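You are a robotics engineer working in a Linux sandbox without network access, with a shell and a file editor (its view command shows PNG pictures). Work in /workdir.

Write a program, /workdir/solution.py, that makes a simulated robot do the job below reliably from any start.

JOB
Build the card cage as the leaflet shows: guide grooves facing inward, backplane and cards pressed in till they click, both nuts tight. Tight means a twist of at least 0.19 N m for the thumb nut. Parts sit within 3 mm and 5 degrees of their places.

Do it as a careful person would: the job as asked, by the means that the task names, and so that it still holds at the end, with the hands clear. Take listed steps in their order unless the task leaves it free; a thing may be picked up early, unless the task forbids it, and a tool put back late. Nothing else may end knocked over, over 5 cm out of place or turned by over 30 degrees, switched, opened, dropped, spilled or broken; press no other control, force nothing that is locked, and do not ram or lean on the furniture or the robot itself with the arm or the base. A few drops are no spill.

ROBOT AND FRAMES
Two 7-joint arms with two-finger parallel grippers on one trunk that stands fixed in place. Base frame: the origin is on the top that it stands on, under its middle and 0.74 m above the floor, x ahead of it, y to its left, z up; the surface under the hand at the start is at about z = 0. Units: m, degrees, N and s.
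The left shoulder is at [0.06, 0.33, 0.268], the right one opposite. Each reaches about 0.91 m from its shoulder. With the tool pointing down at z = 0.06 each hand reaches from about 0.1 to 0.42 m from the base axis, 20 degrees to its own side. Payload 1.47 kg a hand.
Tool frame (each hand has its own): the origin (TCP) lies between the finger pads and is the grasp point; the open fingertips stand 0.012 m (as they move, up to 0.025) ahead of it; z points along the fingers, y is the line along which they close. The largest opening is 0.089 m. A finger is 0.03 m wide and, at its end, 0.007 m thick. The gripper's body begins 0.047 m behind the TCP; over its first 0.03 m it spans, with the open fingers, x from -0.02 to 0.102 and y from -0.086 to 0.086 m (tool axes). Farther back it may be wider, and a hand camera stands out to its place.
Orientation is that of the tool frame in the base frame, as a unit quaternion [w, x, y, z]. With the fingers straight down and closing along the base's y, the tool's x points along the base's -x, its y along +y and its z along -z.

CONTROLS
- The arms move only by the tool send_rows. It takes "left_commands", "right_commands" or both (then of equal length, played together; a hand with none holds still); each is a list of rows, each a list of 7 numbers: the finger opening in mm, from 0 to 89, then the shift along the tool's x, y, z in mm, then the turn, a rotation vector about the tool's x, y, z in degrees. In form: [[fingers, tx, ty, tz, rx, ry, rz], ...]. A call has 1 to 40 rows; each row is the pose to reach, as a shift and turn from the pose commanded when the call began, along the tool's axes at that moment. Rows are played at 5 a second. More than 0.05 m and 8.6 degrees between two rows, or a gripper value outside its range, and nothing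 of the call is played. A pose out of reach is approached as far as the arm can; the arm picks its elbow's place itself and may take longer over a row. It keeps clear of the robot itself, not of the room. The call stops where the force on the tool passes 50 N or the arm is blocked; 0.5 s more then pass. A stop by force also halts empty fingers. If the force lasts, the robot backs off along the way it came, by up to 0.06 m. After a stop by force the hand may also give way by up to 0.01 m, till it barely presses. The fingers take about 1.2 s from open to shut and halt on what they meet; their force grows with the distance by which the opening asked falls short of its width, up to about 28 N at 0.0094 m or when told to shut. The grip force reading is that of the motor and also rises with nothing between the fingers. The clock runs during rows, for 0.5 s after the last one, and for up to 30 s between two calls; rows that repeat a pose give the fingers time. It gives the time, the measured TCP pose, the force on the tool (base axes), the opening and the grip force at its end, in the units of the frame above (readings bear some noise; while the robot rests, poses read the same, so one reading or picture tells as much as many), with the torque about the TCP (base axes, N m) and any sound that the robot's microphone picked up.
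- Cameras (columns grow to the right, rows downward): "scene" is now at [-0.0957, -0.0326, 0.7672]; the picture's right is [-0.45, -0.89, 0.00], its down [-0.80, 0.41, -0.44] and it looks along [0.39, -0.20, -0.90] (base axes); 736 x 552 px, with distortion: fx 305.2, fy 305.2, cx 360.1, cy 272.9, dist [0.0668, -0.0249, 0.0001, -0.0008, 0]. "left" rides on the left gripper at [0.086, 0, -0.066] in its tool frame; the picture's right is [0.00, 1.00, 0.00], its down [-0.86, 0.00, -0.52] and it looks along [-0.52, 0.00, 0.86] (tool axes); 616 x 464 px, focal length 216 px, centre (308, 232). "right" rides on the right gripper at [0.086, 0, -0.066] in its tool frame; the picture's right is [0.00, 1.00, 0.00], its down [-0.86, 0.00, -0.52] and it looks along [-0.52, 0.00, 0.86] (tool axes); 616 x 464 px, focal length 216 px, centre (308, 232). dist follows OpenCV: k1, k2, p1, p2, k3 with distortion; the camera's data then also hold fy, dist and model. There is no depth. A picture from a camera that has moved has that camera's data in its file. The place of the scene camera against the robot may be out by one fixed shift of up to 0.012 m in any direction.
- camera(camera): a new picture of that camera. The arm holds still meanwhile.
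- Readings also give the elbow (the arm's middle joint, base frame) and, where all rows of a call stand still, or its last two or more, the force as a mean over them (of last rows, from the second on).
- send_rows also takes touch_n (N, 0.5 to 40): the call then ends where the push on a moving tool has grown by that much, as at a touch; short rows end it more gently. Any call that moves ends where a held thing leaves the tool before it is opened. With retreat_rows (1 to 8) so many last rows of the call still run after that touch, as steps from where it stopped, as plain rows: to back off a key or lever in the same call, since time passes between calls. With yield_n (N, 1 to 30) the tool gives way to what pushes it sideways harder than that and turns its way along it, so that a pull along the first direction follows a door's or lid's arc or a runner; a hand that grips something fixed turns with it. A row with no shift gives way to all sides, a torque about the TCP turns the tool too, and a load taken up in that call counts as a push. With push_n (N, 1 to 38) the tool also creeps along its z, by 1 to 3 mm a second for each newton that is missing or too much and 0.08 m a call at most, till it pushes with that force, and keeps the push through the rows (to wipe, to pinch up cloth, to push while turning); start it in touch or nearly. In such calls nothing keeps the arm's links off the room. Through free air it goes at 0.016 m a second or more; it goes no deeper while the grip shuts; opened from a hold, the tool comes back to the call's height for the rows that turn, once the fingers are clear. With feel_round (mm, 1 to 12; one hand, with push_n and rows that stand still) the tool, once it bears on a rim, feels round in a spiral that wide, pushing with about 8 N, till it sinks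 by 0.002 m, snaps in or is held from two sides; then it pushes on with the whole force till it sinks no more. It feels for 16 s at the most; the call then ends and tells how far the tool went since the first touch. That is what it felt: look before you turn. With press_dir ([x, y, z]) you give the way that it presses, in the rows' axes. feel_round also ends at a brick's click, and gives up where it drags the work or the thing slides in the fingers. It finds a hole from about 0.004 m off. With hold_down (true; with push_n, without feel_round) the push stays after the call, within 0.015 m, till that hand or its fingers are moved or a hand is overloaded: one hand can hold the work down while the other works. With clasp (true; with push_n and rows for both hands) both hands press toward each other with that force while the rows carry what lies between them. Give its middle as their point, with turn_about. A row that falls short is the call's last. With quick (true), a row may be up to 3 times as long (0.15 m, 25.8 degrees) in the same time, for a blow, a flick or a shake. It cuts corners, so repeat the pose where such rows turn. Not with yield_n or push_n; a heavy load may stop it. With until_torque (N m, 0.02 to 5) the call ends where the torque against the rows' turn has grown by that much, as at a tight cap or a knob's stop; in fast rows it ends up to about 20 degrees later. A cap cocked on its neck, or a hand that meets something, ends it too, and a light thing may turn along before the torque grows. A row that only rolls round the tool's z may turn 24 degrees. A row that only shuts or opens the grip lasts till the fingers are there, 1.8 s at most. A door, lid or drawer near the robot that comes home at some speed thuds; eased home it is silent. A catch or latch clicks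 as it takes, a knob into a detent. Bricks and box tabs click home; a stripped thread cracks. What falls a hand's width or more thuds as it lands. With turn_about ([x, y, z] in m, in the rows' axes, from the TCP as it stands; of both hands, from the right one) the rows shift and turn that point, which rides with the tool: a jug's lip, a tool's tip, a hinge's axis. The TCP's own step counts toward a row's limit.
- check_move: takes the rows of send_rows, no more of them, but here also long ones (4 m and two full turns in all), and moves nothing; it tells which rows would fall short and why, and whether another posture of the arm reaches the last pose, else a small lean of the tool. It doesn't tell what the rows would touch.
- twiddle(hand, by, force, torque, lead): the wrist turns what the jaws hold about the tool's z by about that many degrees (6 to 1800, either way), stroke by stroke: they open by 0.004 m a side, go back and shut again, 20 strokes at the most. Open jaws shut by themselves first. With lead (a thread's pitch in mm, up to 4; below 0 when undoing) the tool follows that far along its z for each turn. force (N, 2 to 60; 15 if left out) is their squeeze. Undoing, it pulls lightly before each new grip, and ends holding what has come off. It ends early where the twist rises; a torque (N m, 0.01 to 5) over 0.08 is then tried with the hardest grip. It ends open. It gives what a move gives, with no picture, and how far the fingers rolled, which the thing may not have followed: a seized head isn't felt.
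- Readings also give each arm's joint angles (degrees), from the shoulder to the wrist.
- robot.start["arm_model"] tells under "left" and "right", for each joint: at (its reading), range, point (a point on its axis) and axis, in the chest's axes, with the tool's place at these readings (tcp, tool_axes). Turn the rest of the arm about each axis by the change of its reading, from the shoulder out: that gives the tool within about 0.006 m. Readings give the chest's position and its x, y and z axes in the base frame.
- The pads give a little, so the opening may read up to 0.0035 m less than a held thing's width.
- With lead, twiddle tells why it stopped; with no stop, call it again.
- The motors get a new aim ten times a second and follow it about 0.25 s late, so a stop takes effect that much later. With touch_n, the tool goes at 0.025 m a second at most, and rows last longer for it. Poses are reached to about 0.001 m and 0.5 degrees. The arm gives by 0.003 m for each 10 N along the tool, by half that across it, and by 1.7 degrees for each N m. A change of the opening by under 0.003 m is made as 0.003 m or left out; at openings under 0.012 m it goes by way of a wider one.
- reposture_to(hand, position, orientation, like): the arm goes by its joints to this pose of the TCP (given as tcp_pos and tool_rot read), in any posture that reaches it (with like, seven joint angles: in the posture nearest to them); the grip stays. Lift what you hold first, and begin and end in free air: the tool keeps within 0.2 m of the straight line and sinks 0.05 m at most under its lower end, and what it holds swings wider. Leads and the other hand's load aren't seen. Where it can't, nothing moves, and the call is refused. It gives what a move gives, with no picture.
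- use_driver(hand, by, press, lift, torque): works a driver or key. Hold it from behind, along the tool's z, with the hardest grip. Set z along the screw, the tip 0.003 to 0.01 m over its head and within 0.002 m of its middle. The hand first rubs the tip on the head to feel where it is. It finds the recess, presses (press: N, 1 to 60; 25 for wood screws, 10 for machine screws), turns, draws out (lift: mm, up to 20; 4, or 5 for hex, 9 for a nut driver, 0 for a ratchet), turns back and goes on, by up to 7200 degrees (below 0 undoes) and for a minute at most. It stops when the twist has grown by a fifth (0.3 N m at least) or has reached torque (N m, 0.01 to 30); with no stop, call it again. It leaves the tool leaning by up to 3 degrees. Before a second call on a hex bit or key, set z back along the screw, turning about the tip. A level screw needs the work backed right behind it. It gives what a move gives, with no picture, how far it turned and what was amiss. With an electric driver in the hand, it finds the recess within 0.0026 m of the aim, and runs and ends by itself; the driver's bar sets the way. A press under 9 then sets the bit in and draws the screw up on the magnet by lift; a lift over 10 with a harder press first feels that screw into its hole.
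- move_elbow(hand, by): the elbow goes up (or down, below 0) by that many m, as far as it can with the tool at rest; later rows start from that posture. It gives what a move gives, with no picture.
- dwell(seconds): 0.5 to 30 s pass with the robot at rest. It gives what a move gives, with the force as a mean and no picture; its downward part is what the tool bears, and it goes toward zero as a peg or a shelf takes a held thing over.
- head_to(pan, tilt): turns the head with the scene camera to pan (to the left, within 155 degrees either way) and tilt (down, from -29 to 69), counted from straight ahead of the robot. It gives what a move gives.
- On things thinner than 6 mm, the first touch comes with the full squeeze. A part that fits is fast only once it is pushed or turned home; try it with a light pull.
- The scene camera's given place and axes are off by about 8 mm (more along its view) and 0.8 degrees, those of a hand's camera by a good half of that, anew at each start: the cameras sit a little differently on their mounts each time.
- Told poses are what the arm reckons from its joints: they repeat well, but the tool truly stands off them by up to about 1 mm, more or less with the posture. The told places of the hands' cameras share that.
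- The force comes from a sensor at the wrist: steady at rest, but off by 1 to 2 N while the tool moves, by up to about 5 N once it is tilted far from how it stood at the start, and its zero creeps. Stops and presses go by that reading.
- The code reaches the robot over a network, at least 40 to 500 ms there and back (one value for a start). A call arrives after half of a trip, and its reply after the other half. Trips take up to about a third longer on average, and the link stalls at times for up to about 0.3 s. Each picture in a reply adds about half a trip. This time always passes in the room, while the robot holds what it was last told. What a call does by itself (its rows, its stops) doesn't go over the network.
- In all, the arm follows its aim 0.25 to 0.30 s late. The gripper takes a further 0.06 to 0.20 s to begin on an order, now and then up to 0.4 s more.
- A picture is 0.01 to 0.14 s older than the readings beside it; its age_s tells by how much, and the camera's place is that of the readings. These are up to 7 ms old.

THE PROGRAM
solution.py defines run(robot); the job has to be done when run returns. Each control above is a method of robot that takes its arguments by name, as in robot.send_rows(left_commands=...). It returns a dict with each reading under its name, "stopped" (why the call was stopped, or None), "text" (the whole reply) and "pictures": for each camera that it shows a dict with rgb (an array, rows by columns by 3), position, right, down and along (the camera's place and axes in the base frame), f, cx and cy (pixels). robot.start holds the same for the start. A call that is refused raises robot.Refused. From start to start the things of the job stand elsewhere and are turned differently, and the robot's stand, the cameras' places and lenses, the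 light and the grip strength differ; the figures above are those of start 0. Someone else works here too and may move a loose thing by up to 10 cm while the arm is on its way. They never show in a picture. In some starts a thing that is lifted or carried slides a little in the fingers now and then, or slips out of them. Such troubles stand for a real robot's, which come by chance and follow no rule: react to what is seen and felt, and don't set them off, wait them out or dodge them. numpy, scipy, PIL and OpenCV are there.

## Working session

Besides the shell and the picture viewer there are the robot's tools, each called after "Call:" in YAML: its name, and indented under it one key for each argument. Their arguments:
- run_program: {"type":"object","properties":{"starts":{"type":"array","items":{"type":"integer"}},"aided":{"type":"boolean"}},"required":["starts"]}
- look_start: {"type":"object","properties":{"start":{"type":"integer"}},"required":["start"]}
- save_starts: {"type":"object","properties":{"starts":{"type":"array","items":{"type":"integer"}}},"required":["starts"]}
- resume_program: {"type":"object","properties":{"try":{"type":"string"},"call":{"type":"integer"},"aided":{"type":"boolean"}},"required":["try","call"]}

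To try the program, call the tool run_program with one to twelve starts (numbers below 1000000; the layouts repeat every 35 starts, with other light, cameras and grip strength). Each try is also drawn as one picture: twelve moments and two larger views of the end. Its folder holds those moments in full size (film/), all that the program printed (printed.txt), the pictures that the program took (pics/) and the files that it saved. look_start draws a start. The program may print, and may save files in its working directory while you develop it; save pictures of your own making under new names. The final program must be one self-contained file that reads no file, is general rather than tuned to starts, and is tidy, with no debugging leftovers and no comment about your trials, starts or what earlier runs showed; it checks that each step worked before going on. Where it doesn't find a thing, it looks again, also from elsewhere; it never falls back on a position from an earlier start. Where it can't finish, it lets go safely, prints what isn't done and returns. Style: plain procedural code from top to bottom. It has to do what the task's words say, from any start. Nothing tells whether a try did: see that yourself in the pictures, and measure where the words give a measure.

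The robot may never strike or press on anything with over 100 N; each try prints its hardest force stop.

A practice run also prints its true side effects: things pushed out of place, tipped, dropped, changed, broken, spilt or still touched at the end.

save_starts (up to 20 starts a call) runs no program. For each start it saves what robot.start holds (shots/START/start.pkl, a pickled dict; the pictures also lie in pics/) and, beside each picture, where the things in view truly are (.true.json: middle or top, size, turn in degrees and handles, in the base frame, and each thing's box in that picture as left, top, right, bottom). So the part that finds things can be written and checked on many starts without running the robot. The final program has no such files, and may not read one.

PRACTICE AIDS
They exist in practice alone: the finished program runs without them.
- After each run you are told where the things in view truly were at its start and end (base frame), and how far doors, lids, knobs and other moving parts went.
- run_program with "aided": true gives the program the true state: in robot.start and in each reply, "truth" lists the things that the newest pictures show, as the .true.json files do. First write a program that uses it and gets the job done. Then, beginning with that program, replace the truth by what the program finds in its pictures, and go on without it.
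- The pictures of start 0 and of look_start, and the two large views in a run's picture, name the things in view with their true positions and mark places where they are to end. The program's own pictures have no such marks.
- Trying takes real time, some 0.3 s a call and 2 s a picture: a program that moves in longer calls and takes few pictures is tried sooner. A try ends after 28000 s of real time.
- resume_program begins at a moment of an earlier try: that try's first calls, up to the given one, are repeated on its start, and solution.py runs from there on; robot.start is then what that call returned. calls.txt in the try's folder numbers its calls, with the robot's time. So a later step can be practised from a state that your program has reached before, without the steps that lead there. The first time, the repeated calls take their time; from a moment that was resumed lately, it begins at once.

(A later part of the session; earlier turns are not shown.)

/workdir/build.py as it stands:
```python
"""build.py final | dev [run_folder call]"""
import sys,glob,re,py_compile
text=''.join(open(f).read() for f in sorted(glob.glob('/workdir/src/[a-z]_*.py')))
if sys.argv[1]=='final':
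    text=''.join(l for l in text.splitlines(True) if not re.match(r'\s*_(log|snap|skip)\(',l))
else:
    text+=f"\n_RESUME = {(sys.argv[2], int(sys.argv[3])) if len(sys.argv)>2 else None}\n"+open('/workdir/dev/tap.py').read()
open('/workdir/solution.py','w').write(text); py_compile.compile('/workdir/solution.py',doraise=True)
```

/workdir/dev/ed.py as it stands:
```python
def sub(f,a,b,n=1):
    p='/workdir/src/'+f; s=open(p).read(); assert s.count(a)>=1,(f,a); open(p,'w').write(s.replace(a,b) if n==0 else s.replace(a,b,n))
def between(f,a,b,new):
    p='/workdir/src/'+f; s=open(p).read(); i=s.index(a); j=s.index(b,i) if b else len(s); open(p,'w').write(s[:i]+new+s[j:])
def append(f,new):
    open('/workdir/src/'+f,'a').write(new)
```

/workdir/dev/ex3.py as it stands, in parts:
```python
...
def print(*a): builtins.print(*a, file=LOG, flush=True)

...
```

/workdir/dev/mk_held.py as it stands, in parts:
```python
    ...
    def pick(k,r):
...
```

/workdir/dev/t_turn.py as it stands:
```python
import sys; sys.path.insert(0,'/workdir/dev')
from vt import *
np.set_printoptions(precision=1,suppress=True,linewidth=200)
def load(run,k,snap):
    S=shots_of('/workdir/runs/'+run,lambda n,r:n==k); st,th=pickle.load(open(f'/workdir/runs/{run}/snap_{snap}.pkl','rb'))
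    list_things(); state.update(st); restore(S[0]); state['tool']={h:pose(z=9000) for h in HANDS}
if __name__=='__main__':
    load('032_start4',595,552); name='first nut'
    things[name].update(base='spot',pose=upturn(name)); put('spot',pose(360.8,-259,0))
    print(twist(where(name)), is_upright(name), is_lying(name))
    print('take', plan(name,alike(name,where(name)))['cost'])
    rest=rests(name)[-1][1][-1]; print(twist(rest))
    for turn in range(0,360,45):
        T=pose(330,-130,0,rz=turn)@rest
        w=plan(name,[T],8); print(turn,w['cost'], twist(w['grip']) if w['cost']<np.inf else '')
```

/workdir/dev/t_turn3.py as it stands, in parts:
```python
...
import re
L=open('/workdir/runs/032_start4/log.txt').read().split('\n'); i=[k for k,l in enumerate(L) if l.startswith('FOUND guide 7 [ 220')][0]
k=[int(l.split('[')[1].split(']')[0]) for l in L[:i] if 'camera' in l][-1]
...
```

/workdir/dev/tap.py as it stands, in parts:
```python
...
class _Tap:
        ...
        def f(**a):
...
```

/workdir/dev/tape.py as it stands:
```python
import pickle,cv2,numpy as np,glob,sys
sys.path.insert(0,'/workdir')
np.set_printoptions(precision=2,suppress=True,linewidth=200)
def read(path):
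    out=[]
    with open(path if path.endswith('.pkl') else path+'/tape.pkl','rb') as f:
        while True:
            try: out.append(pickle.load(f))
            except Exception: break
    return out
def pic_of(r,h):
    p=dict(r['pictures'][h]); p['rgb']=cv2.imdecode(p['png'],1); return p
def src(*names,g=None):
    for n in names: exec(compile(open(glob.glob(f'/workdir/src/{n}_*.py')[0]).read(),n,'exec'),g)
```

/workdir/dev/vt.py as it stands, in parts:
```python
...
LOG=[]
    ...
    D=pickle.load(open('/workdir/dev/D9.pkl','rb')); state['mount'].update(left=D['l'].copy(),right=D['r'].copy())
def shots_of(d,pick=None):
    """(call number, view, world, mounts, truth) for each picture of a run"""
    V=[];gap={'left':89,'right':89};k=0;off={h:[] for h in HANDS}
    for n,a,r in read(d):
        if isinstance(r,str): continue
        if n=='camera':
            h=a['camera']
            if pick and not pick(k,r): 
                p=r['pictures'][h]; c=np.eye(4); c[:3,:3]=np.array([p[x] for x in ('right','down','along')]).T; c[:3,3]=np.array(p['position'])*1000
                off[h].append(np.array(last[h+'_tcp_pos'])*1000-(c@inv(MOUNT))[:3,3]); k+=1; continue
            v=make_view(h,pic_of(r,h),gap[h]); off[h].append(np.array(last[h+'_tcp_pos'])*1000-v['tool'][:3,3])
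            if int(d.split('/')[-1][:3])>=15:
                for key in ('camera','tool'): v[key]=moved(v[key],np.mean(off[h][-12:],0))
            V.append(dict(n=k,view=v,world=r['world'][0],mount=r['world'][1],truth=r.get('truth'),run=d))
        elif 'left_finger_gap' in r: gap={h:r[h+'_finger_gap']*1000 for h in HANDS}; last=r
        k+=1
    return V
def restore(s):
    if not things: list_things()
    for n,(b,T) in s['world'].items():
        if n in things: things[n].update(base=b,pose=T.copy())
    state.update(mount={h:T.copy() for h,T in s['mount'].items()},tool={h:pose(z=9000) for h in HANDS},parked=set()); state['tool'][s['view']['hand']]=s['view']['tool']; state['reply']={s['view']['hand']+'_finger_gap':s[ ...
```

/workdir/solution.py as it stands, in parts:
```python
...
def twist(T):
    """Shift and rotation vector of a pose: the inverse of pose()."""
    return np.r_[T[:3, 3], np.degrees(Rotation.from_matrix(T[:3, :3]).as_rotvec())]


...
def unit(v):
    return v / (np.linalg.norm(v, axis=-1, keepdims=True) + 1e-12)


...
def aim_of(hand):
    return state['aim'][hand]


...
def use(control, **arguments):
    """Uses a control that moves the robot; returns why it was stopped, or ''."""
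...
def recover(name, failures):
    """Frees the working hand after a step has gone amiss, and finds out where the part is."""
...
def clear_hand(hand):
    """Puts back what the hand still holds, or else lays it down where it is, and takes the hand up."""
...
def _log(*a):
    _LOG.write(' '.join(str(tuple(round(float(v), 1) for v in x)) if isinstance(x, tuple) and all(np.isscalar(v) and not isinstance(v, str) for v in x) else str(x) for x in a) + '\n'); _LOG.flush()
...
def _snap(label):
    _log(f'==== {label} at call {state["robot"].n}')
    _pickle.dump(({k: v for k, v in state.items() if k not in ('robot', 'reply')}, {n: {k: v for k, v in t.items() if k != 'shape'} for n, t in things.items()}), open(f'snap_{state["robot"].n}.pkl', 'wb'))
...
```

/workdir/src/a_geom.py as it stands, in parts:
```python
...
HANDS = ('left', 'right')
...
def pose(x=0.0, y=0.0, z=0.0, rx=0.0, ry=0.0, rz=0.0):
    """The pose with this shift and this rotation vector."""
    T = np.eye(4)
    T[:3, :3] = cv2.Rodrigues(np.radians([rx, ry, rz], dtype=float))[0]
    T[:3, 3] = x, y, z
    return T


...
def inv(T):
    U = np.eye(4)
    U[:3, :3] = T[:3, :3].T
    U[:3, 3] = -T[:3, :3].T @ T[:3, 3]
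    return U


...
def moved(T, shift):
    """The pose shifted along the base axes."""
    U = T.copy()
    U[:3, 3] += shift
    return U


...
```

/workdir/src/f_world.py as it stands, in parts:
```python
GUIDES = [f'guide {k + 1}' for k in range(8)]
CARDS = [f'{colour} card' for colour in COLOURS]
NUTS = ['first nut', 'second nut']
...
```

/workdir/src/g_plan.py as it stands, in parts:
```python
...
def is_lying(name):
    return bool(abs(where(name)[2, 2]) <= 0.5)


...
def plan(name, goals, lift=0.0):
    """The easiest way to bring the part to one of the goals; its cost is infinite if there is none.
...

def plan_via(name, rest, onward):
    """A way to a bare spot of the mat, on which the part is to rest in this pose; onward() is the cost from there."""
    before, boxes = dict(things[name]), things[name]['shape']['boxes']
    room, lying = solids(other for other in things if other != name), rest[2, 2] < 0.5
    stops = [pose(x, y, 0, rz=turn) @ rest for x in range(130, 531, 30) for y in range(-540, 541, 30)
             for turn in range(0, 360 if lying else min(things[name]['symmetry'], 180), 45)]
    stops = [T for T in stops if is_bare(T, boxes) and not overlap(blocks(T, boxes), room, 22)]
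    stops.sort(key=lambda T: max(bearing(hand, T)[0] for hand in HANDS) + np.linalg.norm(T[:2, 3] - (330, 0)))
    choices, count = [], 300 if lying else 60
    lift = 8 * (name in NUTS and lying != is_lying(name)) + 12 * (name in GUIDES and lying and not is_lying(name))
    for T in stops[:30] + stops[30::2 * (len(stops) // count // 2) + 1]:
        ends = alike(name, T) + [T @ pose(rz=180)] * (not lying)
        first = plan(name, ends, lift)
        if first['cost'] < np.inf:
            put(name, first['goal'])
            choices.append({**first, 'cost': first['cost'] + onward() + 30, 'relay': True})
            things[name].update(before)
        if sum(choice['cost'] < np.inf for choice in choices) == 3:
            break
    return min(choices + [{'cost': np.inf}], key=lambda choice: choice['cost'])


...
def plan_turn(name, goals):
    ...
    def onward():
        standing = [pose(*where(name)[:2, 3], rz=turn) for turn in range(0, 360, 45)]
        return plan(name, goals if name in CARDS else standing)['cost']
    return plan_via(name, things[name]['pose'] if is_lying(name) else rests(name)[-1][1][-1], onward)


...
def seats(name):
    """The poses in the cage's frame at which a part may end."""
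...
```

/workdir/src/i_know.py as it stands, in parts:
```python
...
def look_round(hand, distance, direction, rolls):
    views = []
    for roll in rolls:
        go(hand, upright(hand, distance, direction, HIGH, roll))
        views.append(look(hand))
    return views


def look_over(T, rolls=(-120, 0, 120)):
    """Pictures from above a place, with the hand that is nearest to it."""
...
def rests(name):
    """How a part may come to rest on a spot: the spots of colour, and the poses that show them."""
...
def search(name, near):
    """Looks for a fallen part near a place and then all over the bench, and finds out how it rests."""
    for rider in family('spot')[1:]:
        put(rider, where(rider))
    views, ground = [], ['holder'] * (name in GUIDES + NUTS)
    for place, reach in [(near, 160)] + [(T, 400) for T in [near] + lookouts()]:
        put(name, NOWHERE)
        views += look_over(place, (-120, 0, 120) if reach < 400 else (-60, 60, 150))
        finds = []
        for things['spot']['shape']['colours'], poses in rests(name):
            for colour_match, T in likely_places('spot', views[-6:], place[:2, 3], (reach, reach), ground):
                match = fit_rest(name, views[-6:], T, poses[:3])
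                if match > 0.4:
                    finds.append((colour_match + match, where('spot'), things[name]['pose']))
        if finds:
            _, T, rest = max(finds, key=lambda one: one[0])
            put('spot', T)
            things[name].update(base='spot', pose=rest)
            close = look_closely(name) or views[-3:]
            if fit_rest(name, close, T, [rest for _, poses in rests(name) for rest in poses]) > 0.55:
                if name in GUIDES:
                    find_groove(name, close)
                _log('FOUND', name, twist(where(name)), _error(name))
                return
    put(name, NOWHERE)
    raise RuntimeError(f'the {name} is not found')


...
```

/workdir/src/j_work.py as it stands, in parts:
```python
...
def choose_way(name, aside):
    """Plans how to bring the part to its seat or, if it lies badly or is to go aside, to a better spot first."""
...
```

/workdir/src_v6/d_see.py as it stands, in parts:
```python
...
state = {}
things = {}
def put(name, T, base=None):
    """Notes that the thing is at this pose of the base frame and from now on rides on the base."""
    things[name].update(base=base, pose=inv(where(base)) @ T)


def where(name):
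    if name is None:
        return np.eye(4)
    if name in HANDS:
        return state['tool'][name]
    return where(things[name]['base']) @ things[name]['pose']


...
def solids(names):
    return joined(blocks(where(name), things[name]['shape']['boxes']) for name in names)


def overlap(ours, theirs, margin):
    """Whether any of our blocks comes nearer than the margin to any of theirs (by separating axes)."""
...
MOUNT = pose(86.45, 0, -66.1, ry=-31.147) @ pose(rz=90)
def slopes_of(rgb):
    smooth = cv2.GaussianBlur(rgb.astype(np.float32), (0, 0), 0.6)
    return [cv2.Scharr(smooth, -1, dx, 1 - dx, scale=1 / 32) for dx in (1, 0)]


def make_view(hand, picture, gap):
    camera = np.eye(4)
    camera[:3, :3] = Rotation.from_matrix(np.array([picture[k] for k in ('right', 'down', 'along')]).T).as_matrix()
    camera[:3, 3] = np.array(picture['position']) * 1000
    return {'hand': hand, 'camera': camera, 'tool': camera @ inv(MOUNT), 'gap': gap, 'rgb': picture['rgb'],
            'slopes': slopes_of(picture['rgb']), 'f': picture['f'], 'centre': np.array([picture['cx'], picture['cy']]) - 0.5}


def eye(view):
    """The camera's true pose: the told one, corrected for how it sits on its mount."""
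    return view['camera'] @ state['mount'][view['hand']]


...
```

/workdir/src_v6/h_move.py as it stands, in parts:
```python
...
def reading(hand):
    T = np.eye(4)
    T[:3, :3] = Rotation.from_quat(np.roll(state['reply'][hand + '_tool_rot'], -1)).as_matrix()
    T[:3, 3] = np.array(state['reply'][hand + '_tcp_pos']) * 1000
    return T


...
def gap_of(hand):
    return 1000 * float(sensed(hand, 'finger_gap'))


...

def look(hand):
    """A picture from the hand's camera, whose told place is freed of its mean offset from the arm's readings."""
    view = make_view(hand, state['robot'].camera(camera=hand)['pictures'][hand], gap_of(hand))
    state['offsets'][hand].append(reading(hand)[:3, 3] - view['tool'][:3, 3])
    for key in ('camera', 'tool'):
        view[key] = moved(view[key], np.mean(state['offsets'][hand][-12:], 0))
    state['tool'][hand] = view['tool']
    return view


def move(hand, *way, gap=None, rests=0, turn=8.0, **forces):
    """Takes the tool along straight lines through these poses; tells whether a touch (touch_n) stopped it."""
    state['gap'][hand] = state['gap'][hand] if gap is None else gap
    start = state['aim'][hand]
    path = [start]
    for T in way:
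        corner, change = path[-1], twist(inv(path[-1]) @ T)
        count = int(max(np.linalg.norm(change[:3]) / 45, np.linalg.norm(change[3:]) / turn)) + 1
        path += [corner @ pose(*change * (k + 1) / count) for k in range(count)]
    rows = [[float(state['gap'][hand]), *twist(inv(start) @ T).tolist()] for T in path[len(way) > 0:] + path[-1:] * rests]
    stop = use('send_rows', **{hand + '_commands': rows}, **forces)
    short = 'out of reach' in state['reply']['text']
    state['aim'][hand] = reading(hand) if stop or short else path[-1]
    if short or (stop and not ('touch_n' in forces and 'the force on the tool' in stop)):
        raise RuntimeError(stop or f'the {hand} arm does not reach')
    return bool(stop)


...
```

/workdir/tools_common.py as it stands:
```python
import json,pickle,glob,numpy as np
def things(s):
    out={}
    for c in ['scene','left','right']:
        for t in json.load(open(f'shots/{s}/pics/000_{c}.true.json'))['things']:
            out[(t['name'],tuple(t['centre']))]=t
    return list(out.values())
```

```bash
cd /workdir && cp -r src src_v7pre && python3 - <<'E'
import sys; sys.path.insert(0,'dev')
from ed import *
between('h_move.py','def look(hand):','def move(hand','''def align(view):
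    """Frees the camera's told place of its offset from the arm's readings, and finds the tool's pose from it.

    The offset has a part that is fixed in the room, and one by which the camera sits back along its own axis.
    """
    axes, offsets = zip(*state['offsets'][view['hand']])
    slope = np.concatenate([np.c_[np.eye(3), axis] for axis in axes])
    *shift, setback = np.linalg.lstsq(slope, np.ravel(offsets), rcond=0.02)[0]
    view['camera'] = moved(view['told'], shift)
    view['tool'] = view['camera'] @ pose(z=setback) @ inv(MOUNT)
    return view


def look(hand):
    """A picture from the hand's camera."""
    view = make_view(hand, state['robot'].camera(camera=hand)['pictures'][hand], gap_of(hand))
    state['offsets'][hand].append((view['told'][:3, 2], reading(hand)[:3, 3] - (view['told'] @ inv(MOUNT))[:3, 3]))
    state['tool'][hand] = align(view)['tool']
    return view


''')
sub('d_see.py',"""    return {'hand': hand, 'camera': camera, 'tool': camera @ inv(MOUNT), 'gap': gap, 'rgb': picture['rgb'],
            'slopes': slopes_of(picture['rgb']), 'f': picture['f'], 'centre': np.array([picture['cx'], picture['cy']]) - 0.5}""",
"""    return {'hand': hand, 'told': camera, 'gap': gap, 'rgb': picture['rgb'], 'slopes': slopes_of(picture['rgb']),
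            'f': picture['f'], 'centre': np.array([picture['cx'], picture['cy']]) - 0.5}""")
sub('i_know.py',"""        views.append(look(hand))
    return views


def look_over""","""        views.append(look(hand))
    return [align(view) for view in views]


def look_over""")
E
cat dev/ed.py; sed -n '/^def align/,/^def move/p' src/h_move.py
```

```text
def sub(f,a,b,n=1):
    p='/workdir/src/'+f; s=open(p).read(); assert s.count(a)>=1,(f,a); open(p,'w').write(s.replace(a,b) if n==0 else s.replace(a,b,n))
def between(f,a,b,new):
    p='/workdir/src/'+f; s=open(p).read(); i=s.index(a); j=s.index(b,i) if b else len(s); open(p,'w').write(s[:i]+new+s[j:])
def append(f,new):
    open('/workdir/src/'+f,'a').write(new)
def align(view):
    """Frees the camera's told place of its offset from the arm's readings, and finds the tool's pose from it.

    The offset has a part that is fixed in the room, and one by which the camera sits back along its own axis.
    """
    axes, offsets = zip(*state['offsets'][view['hand']])
    slope = np.concatenate([np.c_[np.eye(3), axis] for axis in axes])
    *shift, setback = np.linalg.lstsq(slope, np.ravel(offsets), rcond=0.02)[0]
    view['camera'] = moved(view['told'], shift)
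    view['tool'] = view['camera'] @ pose(z=setback) @ inv(MOUNT)
    return view


def look(hand):
    """A picture from the hand's camera."""
    view = make_view(hand, state['robot'].camera(camera=hand)['pictures'][hand], gap_of(hand))
    state['offsets'][hand].append((view['told'][:3, 2], reading(hand)[:3, 3] - (view['told'] @ inv(MOUNT))[:3, 3]))
    state['tool'][hand] = align(view)['tool']
    return view


def move(hand, *way, gap=None, rests=0, turn=8.0, **forces):
```

```bash
cd /workdir && python3 - <<'E'
s=open('dev/vt.py').read()
a=s.index('def shots_of'); b=s.index('def restore')
s=s[:a]+'''def shots_of(d,pick=None):
    """(call number, view, world, mounts, truth) for each picture of a run"""
    V=[];gap={'left':89,'right':89};k=0;state['offsets']={h:[] for h in HANDS}
    for n,a,r in read(d):
        if isinstance(r,str): continue
        if n=='camera':
            h=a['camera']; p=r['pictures'][h]; c=np.eye(4); c[:3,:3]=np.array([p[x] for x in ('right','down','along')]).T; c[:3,3]=np.array(p['position'])*1000
            state['offsets'][h].append((c[:3,2],np.array(last[h+'_tcp_pos'])*1000-(c@inv(MOUNT))[:3,3]))
            if not pick or pick(k,r):
                V.append(dict(n=k,view=make_view(h,pic_of(r,h),gap[h]),world=r['world'][0],mount=r['world'][1],truth=r.get('truth'),run=d))
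        elif 'left_finger_gap' in r: gap={h:r[h+'_finger_gap']*1000 for h in HANDS}; last=r
        k+=1
    for s in V: align(s['view'])
    return V
'''+s[b:]
open('dev/vt.py','w').write(s)
E
for s in 70 74; do sed -n '/==== second nut/,$p' runs/030_start$s/log.txt | grep -v -E "camera|cand" | cut -c1-150 | head -30; done; grep -l -E "let in .* nut .*\[ *[-0-9.]+ +[-0-9.]+ +(7\.5|8\.[1-5])" runs/0{22,23,30}_start*/log.txt
```

```text
==== second nut at call 400
PLAN second nut right 6 [  -0.     -0.     27.85 -127.28  127.28    0.  ] (217.4, -52.0) (333.2, 19.8) 
  [401] 842s repo r  p=[ 193.3 -501.2  174.2] F=[-0.3, 0.1, -1.0] M=[-0.01, -0.04, 0.0] g=37.6  
   refit second nut 1.0 [ 0.31 -0.05  1.09  0.01 -0.   -0.02] TRUE-EST [134.7 286.1 115.1] yaw 117.0 tilt 0
  [403] 843s send r  p=[ 194.7 -501.6  174. ] F=[-0.2, 0.0, -0.9] M=[0.02, -0.04, 0.01] g=37.6  
  [404] 845s send r  p=[ 194.4 -500.8   50.9] F=[-0.1, -0.1, -1.0] M=[0.03, -0.01, 0.0] g=37.6  
   refit second nut 0.96 [ 0.03  0.67 -0.18 -0.    0.   -0.03] TRUE-EST [-0.2 -0.4  0.3] yaw -75.9 tilt 0
  [406] 848s send r {'touch_n': 5} p=[ 193.6 -500.6   27.2] F=[-0.2, -0.1, -1.1] M=[0.03, -0.02, 0.0] g=37.6  
  [407] 850s send r  p=[ 193.6 -500.5   27.2] F=[-0.2, -0.2, -1.0] M=[0.03, -0.03, 0.01] g=24.0  
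  [408] 852s send r  p=[ 194.  -500.3  178.7] F=[0.0, -0.2, -1.1] M=[0.04, -0.01, 0.0] g=24.0  
  [409] 854s repo r  p=[ 373.5 -216.9  177.7] F=[0.1, 0.2, -1.7] M=[0.0, -0.02, 0.01] g=24.0  
   refit cage 0.53 [-0.55 -0.17  0.02  0.   -0.   -0.21] TRUE-EST [ 0.3  0.4 -0.2] yaw -0.1 tilt 0
   SLID second nut 0.42 38 [ 0.03 -1.86 -0.  ] TRUE-EST [103.2 180.7 -32.8] yaw 35.8 tilt 0
   load TRUE-EST [103.2 180.7 -32.8] yaw 35.8 tilt 0
  [411] 856s send r  p=[ 372.8 -218.2  179.4] F=[-0.2, 0.0, -1.6] M=[0.02, -0.03, 0.0] g=24.0  
  [412] 858s send r  p=[ 373.  -218.2  168.8] F=[-0.1, 0.0, -1.5] M=[0.01, -0.01, 0.0] g=24.0  
   refit cage 0.55 [-0.01 -0.13 -0.13 -0.    0.    0.04] TRUE-EST [ 0.3  0.5 -0. ] yaw -0.1 tilt 0
   SLID second nut 0.42 39 [ 0.03 -1.88 -0.  ] TRUE-EST [103.9 179.9 -23.9] yaw 35.8 tilt 0
   load TRUE-EST [103.9 179.9 -23.9] yaw 35.8 tilt 0
  [414] 860s send r {'touch_n': 3.5} p=[ 373.  -217.5  150. ] F=[-0.1, -0.2, -0.6] M=[0.05, -0.02, 0.01] g=24.0 STOP stopped in row 2 (right hand): th
   let in second nut (0.0, 0.0) [ 0.37 -0.41  5.6  -0.23 -0.09  0.06]
  [415] 862s send r  p=[ 373.  -217.5  149.9] F=[-0.1, -0.1, -0.9] M=[0.04, -0.03, 0.01] g=38.5  
  [416] 863s send r  p=[ 372.4 -217.7  184.4] F=[-0.2, -0.1, -1.1] M=[0.02, -0.03, 0.0] g=38.5  
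   refit cage 0.57 [ 0.19  0.08  0.08 -0.    0.   -0.01] TRUE-EST [ 0.1  0.4 -0.1] yaw -0.1 tilt 0
   rider second nut 0.95 [ 0.34 -0.75  0.08  0.23  0.03  0.  ] TRUE-EST [103.3 180.7  -7.4] yaw 35.9 tilt 0
TWIST second nut right 2.6666666666666665 (332.7, 19.7)
  [418] 867s repo r  p=[ 373.4 -217.7  173.8] F=[0.1, -0.2, -1.1] M=[0.04, 0.01, 0.0] g=38.5  
  [419] 869s send r  p=[ 373.3 -217.9  179.7] F=[0.0, -0.1, -1.1] M=[0.04, 0.01, 0.01] g=38.5  
   refit cage 0.61 [ 0.31  0.06  0.01  0.   -0.    0.22] TRUE-EST [-0.2  0.4 -0.1] yaw -0.3 tilt 0
  [421] 871s send r {'touch_n': 5} p=[ 373.2 -217.6  149.5] F=[-0.1, -0.1, -1.1] M=[0.02, -0.02, 0.01] g=38.5  
==== second nut at call 333
PLAN second nut left 12 [  -0.     -1.36   30.08 -122.05 -122.05  -10.68] (572.9, -74.2) (389.7, -44.7) 
  [334] 665s repo l  p=[ 215.7 -219.3  176.1] F=[0.0, 0.3, -0.2] M=[-0.04, 0.01, -0.01] g=39.5  
   refit second nut 1.0 [-0.7  -0.37 -0.06  0.   -0.01  0.  ] TRUE-EST [ 0.2 -0.   0.1] yaw 76.9 tilt 0
  [336] 667s send l  p=[ 215.6 -219.4  176.1] F=[0.0, 0.4, -0.3] M=[-0.07, 0.01, -0.01] g=39.5  
  [337] 668s send l  p=[ 215.6 -220.2   52.3] F=[0.0, 0.6, -0.4] M=[-0.1, 0.01, 0.01] g=39.5  
   refit second nut 1.0 [-0.13 -0.07 -0.12 -0.   -0.    0.02] TRUE-EST [0.4 0.  0.3] yaw 76.9 tilt 0
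  [339] 670s send l {'touch_n': 5} p=[ 216.5 -219.8   29.5] F=[0.1, 0.3, -0.4] M=[-0.05, 0.02, -0.01] g=39.5  
  [340] 672s send l  p=[ 216.5 -219.9   29.8] F=[0.2, 0.3, -0.2] M=[-0.05, 0.01, -0.01] g=24.4  
  [341] 674s send l  p=[ 215.7 -219.4  179.8] F=[0.0, 0.2, -1.0] M=[-0.05, 0.01, 0.0] g=24.4  
  [342] 675s repo l  p=[335.5  57.3 179.7] F=[-0.2, 0.2, -0.9] M=[-0.02, 0.0, -0.02] g=24.1  
   refit cage 0.58 [-0.3  -0.11  0.42  0.   -0.   -0.07] TRUE-EST [ 0.1  0.4 -0. ] yaw 0.2 tilt 0
   SLID second nut 0.38 41 [-0.02 -2.79  0.  ] TRUE-EST [ 0.4 -0.8 -0.3] yaw 75.8 tilt 1
   load TRUE-EST [ 0.4 -0.8 -0.3] yaw 75.8 tilt 1
  [344] 677s send l  p=[335.9  56.6 183. ] F=[0.1, 0.3, -0.9] M=[-0.07, 0.02, -0.01] g=24.1  
  [345] 678s send l  p=[335.9  56.6 172. ] F=[-0.2, 0.3, -0.5] M=[-0.06, -0.02, -0.01] g=24.1  
   refit cage 0.62 [-0.22 -0.19 -0.62 -0.   -0.   -0.09] TRUE-EST [0.3 0.6 0.6] yaw 0.3 tilt 0
   SLID second nut 0.39 40 [-0.09 -2.76  0.  ] TRUE-EST [ 0.7 -0.4 -0.3] yaw 76.0 tilt 1
   load TRUE-EST [ 0.7 -0.4 -0.3] yaw 76.0 tilt 1
  [347] 680s send l {'touch_n': 3.5} p=[336.1  56.4 157.2] F=[-0.2, 0.9, -0.4] M=[-0.11, -0.01, -0.02] g=24.1 STOP stopped in row 2 (left hand): the f
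   push on second nut [ 0.2   0.78 10.3   0.09 -0.06  0.21]
  [348] 681s send l {'touch_n': 6} p=[335.7  56.4 154.4] F=[0.2, -0.1, 0.1] M=[-0.06, -0.02, -0.01] g=24.1 STOP stopped in row 1 (left hand): the forc
   let in second nut (0.0, 0.0) [0.36 0.43 7.5  0.06 0.05 0.22]
  [349] 683s send l  p=[335.6  57.5 154.3] F=[0.0, 0.3, -0.5] M=[-0.05, 0.0, -0.01] g=38.4  
  [350] 684s send l  p=[335.4  56.7 188.4] F=[0.1, 0.3, -0.6] M=[-0.07, 0.02, -0.02] g=38.4  
   refit cage 0.61 [ 0.35 -0.25  0.56 -0.    0.   -0.13] TRUE-EST [-0.1  0.9  0.1] yaw 0.5 tilt 0
   rider second nut 0.96 [-0.39  0.4  -0.07  0.06  0.03 -0.02] TRUE-EST [ 0.4 -0.4 -0.4] yaw 76.5 tilt 0
TWIST second nut left 2.666666666666695 (388.9, -44.8)
  [352] 687s repo l  p=[336.3  55.6 174.1] F=[0.1, 0.3, -0.5] M=[-0.07, 0.03, 0.0] g=38.4  
  [353] 688s send l  p=[335.9  55.9 179.2] F=[0.1, 0.4, -0.5] M=[-0.08, 0.03, -0.01] g=38.4  
runs/023_start58/log.txt
runs/023_start65/log.txt
runs/030_start74/log.txt
```

```bash
cd /workdir && python3 - <<'E'
import sys; sys.path.insert(0,'dev')
from ed import *
sub('g_plan.py','''def plan_via(name, rest, onward):''','''def leeway_below(name, lying):
    """How far above the mat the hand may let go of a part that it lays on its side or stands up."""
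    if lying == is_lying(name):
        return 0
    return 8 if name in NUTS else 12 * lying


def plan_via(name, rest, onward):''')
sub('g_plan.py','''    choices, count = [], 300 if lying else 60
    lift = 8 * (name in NUTS and lying != is_lying(name)) + 12 * (name in GUIDES and lying and not is_lying(name))
''','''    choices, count = [], 300 if lying else 60
''')
sub('g_plan.py','''        first = plan(name, ends, lift)
''','''        first = plan(name, ends, leeway_below(name, lying))
''')
sub('g_plan.py','''        return plan(name, goals if name in CARDS else standing)['cost']
    return plan_via(name, things[name]['pose'] if is_lying(name) else rests(name)[-1][1][-1], onward)
''','''        return plan(name, goals if name in CARDS else standing, leeway_below(name, False))['cost']

    sides = [T @ pose(rz=turn) for T in rests(name)[-1][1][-2:] for turn in (0, 180)]
    for side in [things[name]['pose']] if is_lying(name) else sides:
        if (way := plan_via(name, side, onward))['cost'] < np.inf:
            break
    return way
''')
sub('i_know.py','''                if match > 0.4:
''','''                if match > 0.4 and not overlap(solids([name]), solids(set(things) - {name, *ground}), -4):
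''')
E
cat > dev/t_turn4.py <<'E'
from t_turn import *
import re
def case(run,label,snap,name,rest,spot):
    L=open(f'/workdir/runs/{run}/log.txt').read().split('\n'); i=[k for k,l in enumerate(L) if l.startswith(label)][-1]
    k=[int(l.split('[')[1].split(']')[0]) for l in L[:i] if 'camera' in l][-1]
    load(run,k,snap); things[name].update(base='spot',pose=rest(name)); put('spot',spot); t=time.time()
    goals=[where('cage')@T for T in seats(name)]
    for step in range(3):
        try: choose_way(name,False)
        except RuntimeError as e: print(e); break
        print(LOG[-1], round(time.time()-t))
        if 'relay' not in state['way']: break
        G=state['way']['goal']; put('spot',pose(*G[:2,3])); put(name,G,'spot')
case('032_start4','FOUND guide 7 [ 220',402,'guide 7',upturn,pose(220,0,0,rz=90))
case('032_start4','FOUND first nut',552,'first nut',upturn,pose(360.8,-259))
import glob
case('032_start1','FOUND first nut',max(int(f.split('_')[-1][:-4]) for f in glob.glob('/workdir/runs/032_start1/snap*')),'first nut',upturn,pose(96.7,52.7))
E
cd dev && python3 t_turn4.py
```

```text
no hand can bring the guide 7 to its seat
PLAN first nut right 98 [ -0.   15.2 -15.7  42.9  42.9 -82.4] (np.float64(309.0657535218032), np.float64(13.280857088408426)) (np.float64(438.9106292054167), np.float64(12.99463084134924)) True 151
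PLAN first nut right 39 [  0.   14.4  24.4 110.4 110.4 -29.6] (np.float64(438.9106292054167), np.float64(12.99463084134924)) (np.float64(278.9265136196271), np.float64(75.46554491945989)) True 154
PLAN first nut left 2 [  -0.    -0.    27.9 -127.3  127.3    0. ] (np.float64(396.23225512317896), np.float64(-79.8244891569568)) (np.float64(299.1610085865048), np.float64(-13.058660591599134))  154
PLAN first nut right 97 [ -0.   15.2 -15.7  42.9  42.9 -82.4] (np.float64(384.4556931559214), np.float64(84.52222483164844)) (np.float64(527.4407455372285), np.float64(35.82181031468339)) True 80
PLAN first nut right 48 [  0.   14.4  24.4 110.4 110.4 -29.6] (np.float64(527.4407455372285), np.float64(35.82181031468339)) (np.float64(366.742416417845), np.float64(64.13364320590549)) True 82
PLAN first nut left 13 [  -0.    -0.    27.9 -127.3  127.3    0. ] (np.float64(366.742416417845), np.float64(-64.13364320590549)) (np.float64(153.82057171277316), np.float64(-15.806379056758205))  82
```

```bash
cd /workdir && cat > dev/exp_drop5.py <<'E'


# ---- experiment: the robot's hand is opened early in transit, as a stand-in for a slip
_DROPS = {'first nut': 2, 'second nut': 2}
_place = place
def place(hand, name):
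    if not _DROPS.get(name):
        return _place(hand, name)
    _DROPS[name] -= 1; rng = np.random.default_rng(sum(_DROPS.values()) + int(state['home'][0]) + int(abs(state['home'][1])))
    U = aim_of(hand); d = where('cage')[:3, 3] - U[:3, 3]; d[2] = 0; d = unit(d) * rng.uniform(5, 15); k0 = rng.integers(0, 3)
    rows = [[0.0 if k < k0 else state['way']['width'] + 20, *twist(inv(U) @ moved(U, d * (k + 1)) @ pose(rz=rng.uniform(3, 4) * (k + 1))).tolist()] for k in range(k0 + 3)]
    use('send_rows', **{hand + '_commands': rows}); state['aim'][hand] = reading(hand); state['gap'][hand] = rows[-1][0]
    _log('DROPPED', name, U[:2, 3], d * k0)
    raise RuntimeError('dropped for the experiment')
def attempt(step, name):
    if name in CARDS + GUIDES: return True
    _snap(name) if step is install else 0
    for failures in range(6):
        try:
            if failures: recover(name, failures)
            step(name); return True
        except RuntimeError as trouble:
            print(f'{name}: {str(trouble)[:50]}') if 'experiment' not in str(trouble) else 0; _log('TROUBLE', name, trouble)
            if 'no hand' in str(trouble) or 'not found' in str(trouble): break
    for h in set(HANDS) - state['parked']: clear_hand(h)
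    if things[name]['base'] == 'spot': put(name, where(name))
    print('GAVE UP', name)
    return name != 'backplane'
E
python3 build.py dev && cat dev/exp_drop5.py >> solution.py && python3 -m py_compile solution.py
```

```text
(no output)
```

Call:
run_program:
  starts: [55,1,4,23,12]
  aided: true

```text
start 55: the program ran to its end; ended at 472 s after 212 calls; force stops 0; side effects: wj bar is still touched; picture: runs/033_start55/film.png
truly, at the start (base frame, m): cage chassis middle [0.263, 0.06, 0.065], turned -91.0 degrees; card guide middle [0.349, 0.405, 0.048], turned 90.0 degrees; card guide middle [0.349, 0.365, 0.048], turned 90.0 degrees; card guide middle [0.349, 0.325, 0.048], turned 90.0 degrees; card guide middle [0.349, 0.285, 0.048], turned 90.0 degrees; card guide middle [0.401, 0.405, 0.048], turned -90.0 degrees; card guide middle [0.401, 0.365, 0.048], turned -90.0 degrees; card guide middle [0.401, 0.325, 0.048], turned -90.0 degrees; card guide middle [0.401, 0.285, 0.048], turned -90.0 degrees; hold-down bar middle [0.112, 0.143, 0.006], turned 60.0 degrees; backplane middle [0.385, 0.515, 0.008], turned 148.0 degrees; red card middle [0.345, -0.172, 0.053], turned -90.0 degrees; green card middle [0.345, -0.084, 0.053], turned -90.0 degrees; blue card middle [0.345, -0.216, 0.053], turned -90.0 degrees; yellow card middle [0.345, -0.128, 0.053], turned -90.0 degrees; thumb nut middle [0.127, -0.005, 0.007], turned -44.0 degrees
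truly, at the end (base frame, m): cage chassis middle [0.263, 0.06, 0.065], turned -91.0 degrees; card guide middle [0.349, 0.405, 0.048], turned 90.0 degrees; card guide middle [0.349, 0.365, 0.048], turned 90.0 degrees; card guide middle [0.349, 0.325, 0.048], turned 90.0 degrees; card guide middle [0.349, 0.285, 0.048], turned 90.0 degrees; card guide middle [0.401, 0.405, 0.048], turned -90.0 degrees; card guide middle [0.401, 0.365, 0.048], turned -90.0 degrees; card guide middle [0.401, 0.325, 0.048], turned -90.0 degrees; card guide middle [0.401, 0.285, 0.048], turned -90.0 degrees; hold-down bar middle [-0.037, -0.693, 0.308], turned -105.0 degrees; backplane middle [0.263, 0.06, 0.022], turned -91.0 degrees; red card middle [0.345, -0.172, 0.053], turned -90.0 degrees; green card middle [0.345, -0.084, 0.053], turned -90.0 degrees; blue card middle [0.345, -0.216, 0.053], turned -90.0 degrees; yellow card middle [0.345, -0.128, 0.053], turned -90.0 degrees; thumb nut middle [0.369, 0.03, 0.007], turned -104.0 degrees
in <genexpr>
    gx, gy = (cv2.remap(slope, at, None, cv2.INTER_CUBIC) for slope in view['slopes'])
              ~~~~~~~~~^^^^^^^^^^^^^^^^^^^^^^^^^^^^^^^^^^
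cv2.error: OpenCV(4.12.0) /io/opencv/modules/imgproc/src/imgwarp.cpp:1703: error: (-215:Assertion failed) !_map1.empty() in function 'remap'

start 1: the program ran to its end; ended at 659 s after 254 calls; force stops 0; side effects: none; picture: runs/033_start1/film.png
truly, at the start (base frame, m): cage chassis middle [0.308, 0.248, 0.064], turned -6.0 degrees; card guide middle [0.349, 0.555, 0.048], turned 90.0 degrees; card guide middle [0.349, 0.515, 0.048], turned 90.0 degrees; card guide middle [0.349, 0.475, 0.048], turned 90.0 degrees; card guide middle [0.349, 0.435, 0.048], turned 90.0 degrees; card guide middle [0.401, 0.555, 0.048], turned -90.0 degrees; card guide middle [0.401, 0.515, 0.048], turned -90.0 degrees; card guide middle [0.401, 0.475, 0.048], turned -90.0 degrees; card guide middle [0.401, 0.435, 0.048], turned -90.0 degrees; hold-down bar middle [0.289, -0.246, 0.006], turned 179.0 degrees; backplane middle [0.17, 0.558, 0.008], turned -130.0 degrees; red card middle [0.345, -0.022, 0.053], turned -90.0 degrees; green card middle [0.345, 0.066, 0.053], turned -90.0 degrees; blue card middle [0.345, -0.066, 0.053], turned -90.0 degrees; yellow card middle [0.345, 0.022, 0.053], turned -90.0 degrees; thumb nut middle [0.111, 0.012, 0.007], turned 95.0 degrees
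truly, at the end (base frame, m): cage chassis middle [0.308, 0.248, 0.064], turned -6.0 degrees; card guide middle [0.349, 0.555, 0.048], turned 90.0 degrees; card guide middle [0.349, 0.515, 0.048], turned 90.0 degrees; card guide middle [0.349, 0.475, 0.048], turned 90.0 degrees; card guide middle [0.349, 0.435, 0.048], turned 90.0 degrees; card guide middle [0.401, 0.555, 0.048], turned -90.0 degrees; card guide middle [0.401, 0.515, 0.048], turned -90.0 degrees; card guide middle [0.401, 0.475, 0.048], turned -90.0 degrees; card guide middle [0.401, 0.435, 0.048], turned -90.0 degrees; hold-down bar middle [0.311, 0.278, 0.109], turned 174.0 degrees; backplane middle [0.308, 0.248, 0.022], turned -6.0 degrees; red card middle [0.345, -0.022, 0.053], turned -90.0 degrees; green card middle [0.345, 0.066, 0.053], turned -90.0 degrees; blue card middle [0.345, -0.066, 0.053], turned -90.0 degrees; yellow card middle [0.345, 0.022, 0.053], turned -90.0 degrees; thumb nut middle [0.139, 0.211, 0.007], turned -82.0 degrees
second nut: stopped in row 5 (left hand): the held thing left 
second nut: no hand can bring the second nut to its seat
GAVE UP second nut
the cage is built

start 4: the program ran to its end; ended at 697 s after 257 calls; force stops 0; side effects: none; picture: runs/033_start4/film.png
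truly, at the start (base frame, m): cage chassis middle [0.315, 0.162, 0.064], turned -94.0 degrees; card guide middle [0.349, 0.455, 0.048], turned 90.0 degrees; card guide middle [0.349, 0.415, 0.048], turned 90.0 degrees; card guide middle [0.349, 0.375, 0.048], turned 90.0 degrees; card guide middle [0.349, 0.335, 0.048], turned 90.0 degrees; card guide middle [0.401, 0.455, 0.048], turned -90.0 degrees; card guide middle [0.401, 0.415, 0.048], turned -90.0 degrees; card guide middle [0.401, 0.375, 0.048], turned -90.0 degrees; card guide middle [0.401, 0.335, 0.048], turned -90.0 degrees; hold-down bar middle [0.113, -0.149, 0.006], turned 116.0 degrees; backplane middle [0.173, 0.223, 0.008], turned -94.0 degrees; red card middle [0.345, -0.122, 0.053], turned -90.0 degrees; green card middle [0.345, -0.034, 0.053], turned -90.0 degrees; blue card middle [0.345, -0.166, 0.053], turned -90.0 degrees; yellow card middle [0.345, -0.078, 0.053], turned -90.0 degrees; thumb nut middle [0.216, -0.221, 0.007], turned -103.0 degrees
truly, at the end (base frame, m): cage chassis middle [0.315, 0.162, 0.064], turned -94.0 degrees; card guide middle [0.349, 0.455, 0.048], turned 90.0 degrees; card guide middle [0.349, 0.415, 0.048], turned 90.0 degrees; card guide middle [0.349, 0.375, 0.048], turned 90.0 degrees; card guide middle [0.349, 0.335, 0.048], turned 90.0 degrees; card guide middle [0.401, 0.455, 0.048], turned -90.0 degrees; card guide middle [0.401, 0.415, 0.048], turned -90.0 degrees; card guide middle [0.401, 0.375, 0.048], turned -90.0 degrees; card guide middle [0.401, 0.335, 0.048], turned -90.0 degrees; hold-down bar middle [0.344, 0.16, 0.109], turned 86.0 degrees; backplane middle [0.315, 0.162, 0.022], turned -94.0 degrees; red card middle [0.345, -0.122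, 0.053], turned -90.0 degrees; green card middle [0.345, -0.034, 0.053], turned -90.0 degrees; blue card middle [0.345, -0.166, 0.053], turned -90.0 degrees; yellow card middle [0.345, -0.078, 0.053], turned -90.0 degrees; thumb nut middle [0.298, -0.22, 0.013], turned -93.0 degrees
second nut: no hand can bring the second nut to its seat
GAVE UP second nut
the cage is built

start 23: the program ran to its end; ended at 1332 s after 504 calls; force stops 0; side effects: none; picture: runs/033_start23/film.png
truly, at the start (base frame, m): cage chassis middle [0.339, 0.024, 0.064], turned 16.0 degrees; card guide middle [0.349, 0.355, 0.048], turned 90.0 degrees; card guide middle [0.349, 0.315, 0.048], turned 90.0 degrees; card guide middle [0.349, 0.275, 0.048], turned 90.0 degrees; card guide middle [0.349, 0.235, 0.048], turned 90.0 degrees; card guide middle [0.401, 0.355, 0.048], turned -90.0 degrees; card guide middle [0.401, 0.315, 0.048], turned -90.0 degrees; card guide middle [0.401, 0.275, 0.048], turned -90.0 degrees; card guide middle [0.401, 0.235, 0.048], turned -90.0 degrees; hold-down bar middle [0.215, -0.234, 0.006], turned -85.0 degrees; backplane middle [0.077, 0.173, 0.008], turned -158.0 degrees; red card middle [0.345, -0.222, 0.053], turned -90.0 degrees; green card middle [0.345, -0.134, 0.053], turned -90.0 degrees; blue card middle [0.345, -0.266, 0.053], turned -90.0 degrees; yellow card middle [0.345, -0.178, 0.053], turned -90.0 degrees; thumb nut middle [0.504, -0.356, 0.007], turned 167.0 degrees
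truly, at the end (base frame, m): cage chassis middle [0.339, 0.024, 0.064], turned 16.0 degrees; card guide middle [0.349, 0.355, 0.048], turned 90.0 degrees; card guide middle [0.349, 0.315, 0.048], turned 90.0 degrees; card guide middle [0.349, 0.275, 0.048], turned 90.0 degrees; card guide middle [0.349, 0.235, 0.048], turned 90.0 degrees; card guide middle [0.401, 0.355, 0.048], turned -90.0 degrees; card guide middle [0.401, 0.315, 0.048], turned -90.0 degrees; card guide middle [0.401, 0.275, 0.048], turned -90.0 degrees; card guide middle [0.401, 0.235, 0.048], turned -90.0 degrees; hold-down bar middle [0.33, 0.052, 0.109], turned 16.0 degrees; backplane middle [0.339, 0.024, 0.022], turned 16.0 degrees; red card middle [0.345, -0.222, 0.053], turned -90.0 degrees; green card middle [0.345, -0.134, 0.053], turned -90.0 degrees; blue card middle [0.345, -0.266, 0.053], turned -90.0 degrees; yellow card middle [0.345, -0.178, 0.053], turned -90.0 degrees; thumb nut middle [0.43, 0.081, 0.122], turned -166.0 degrees
first nut: stopped in row 6 (right hand): the held thing left
the cage is built

start 12: the program ran to its end; ended at 712 s after 294 calls; force stops 0; side effects: none; picture: runs/033_start12/film.png
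truly, at the start (base frame, m): cage chassis middle [0.266, -0.124, 0.064], turned -17.0 degrees; card guide middle [0.349, 0.155, 0.048], turned 90.0 degrees; card guide middle [0.349, 0.115, 0.048], turned 90.0 degrees; card guide middle [0.349, 0.075, 0.048], turned 90.0 degrees; card guide middle [0.349, 0.035, 0.048], turned 90.0 degrees; card guide middle [0.401, 0.155, 0.048], turned -90.0 degrees; card guide middle [0.401, 0.115, 0.048], turned -90.0 degrees; card guide middle [0.401, 0.075, 0.048], turned -90.0 degrees; card guide middle [0.401, 0.035, 0.048], turned -90.0 degrees; hold-down bar middle [0.55, -0.584, 0.006], turned 72.0 degrees; backplane middle [0.173, 0.103, 0.008], turned 119.0 degrees; red card middle [0.345, -0.422, 0.053], turned -90.0 degrees; green card middle [0.345, -0.334, 0.053], turned -90.0 degrees; blue card middle [0.345, -0.466, 0.053], turned -90.0 degrees; yellow card middle [0.345, -0.378, 0.053], turned -90.0 degrees; thumb nut middle [0.199, -0.318, 0.007], turned 41.0 degrees
truly, at the end (base frame, m): cage chassis middle [0.266, -0.124, 0.064], turned -17.0 degrees; card guide middle [0.349, 0.155, 0.048], turned 90.0 degrees; card guide middle [0.349, 0.115, 0.048], turned 90.0 degrees; card guide middle [0.349, 0.075, 0.048], turned 90.0 degrees; card guide middle [0.349, 0.035, 0.048], turned 90.0 degrees; card guide middle [0.401, 0.155, 0.048], turned -90.0 degrees; card guide middle [0.401, 0.115, 0.048], turned -90.0 degrees; card guide middle [0.401, 0.075, 0.048], turned -90.0 degrees; card guide middle [0.401, 0.035, 0.048], turned -90.0 degrees; hold-down bar middle [0.275, -0.095, 0.109], turned 163.0 degrees; backplane middle [0.266, -0.124, 0.022], turned -17.0 degrees; red card middle [0.345, -0.422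, 0.053], turned -90.0 degrees; green card middle [0.345, -0.334, 0.053], turned -90.0 degrees; blue card middle [0.345, -0.466, 0.053], turned -90.0 degrees; yellow card middle [0.345, -0.378, 0.053], turned -90.0 degrees; thumb nut middle [0.109, -0.251, 0.007], turned 56.0 degrees
backplane: the backplane is not where it was
first nut: no hand can bring the first nut to its seat
GAVE UP first nut
the cage is built
```

```bash
cd /workdir && sed -n '/==== aside bar/,$p' runs/033_start55/log.txt | grep -v -E "camera|cand" | cut -c1-175 | head -150
```

```text
(no output)
```

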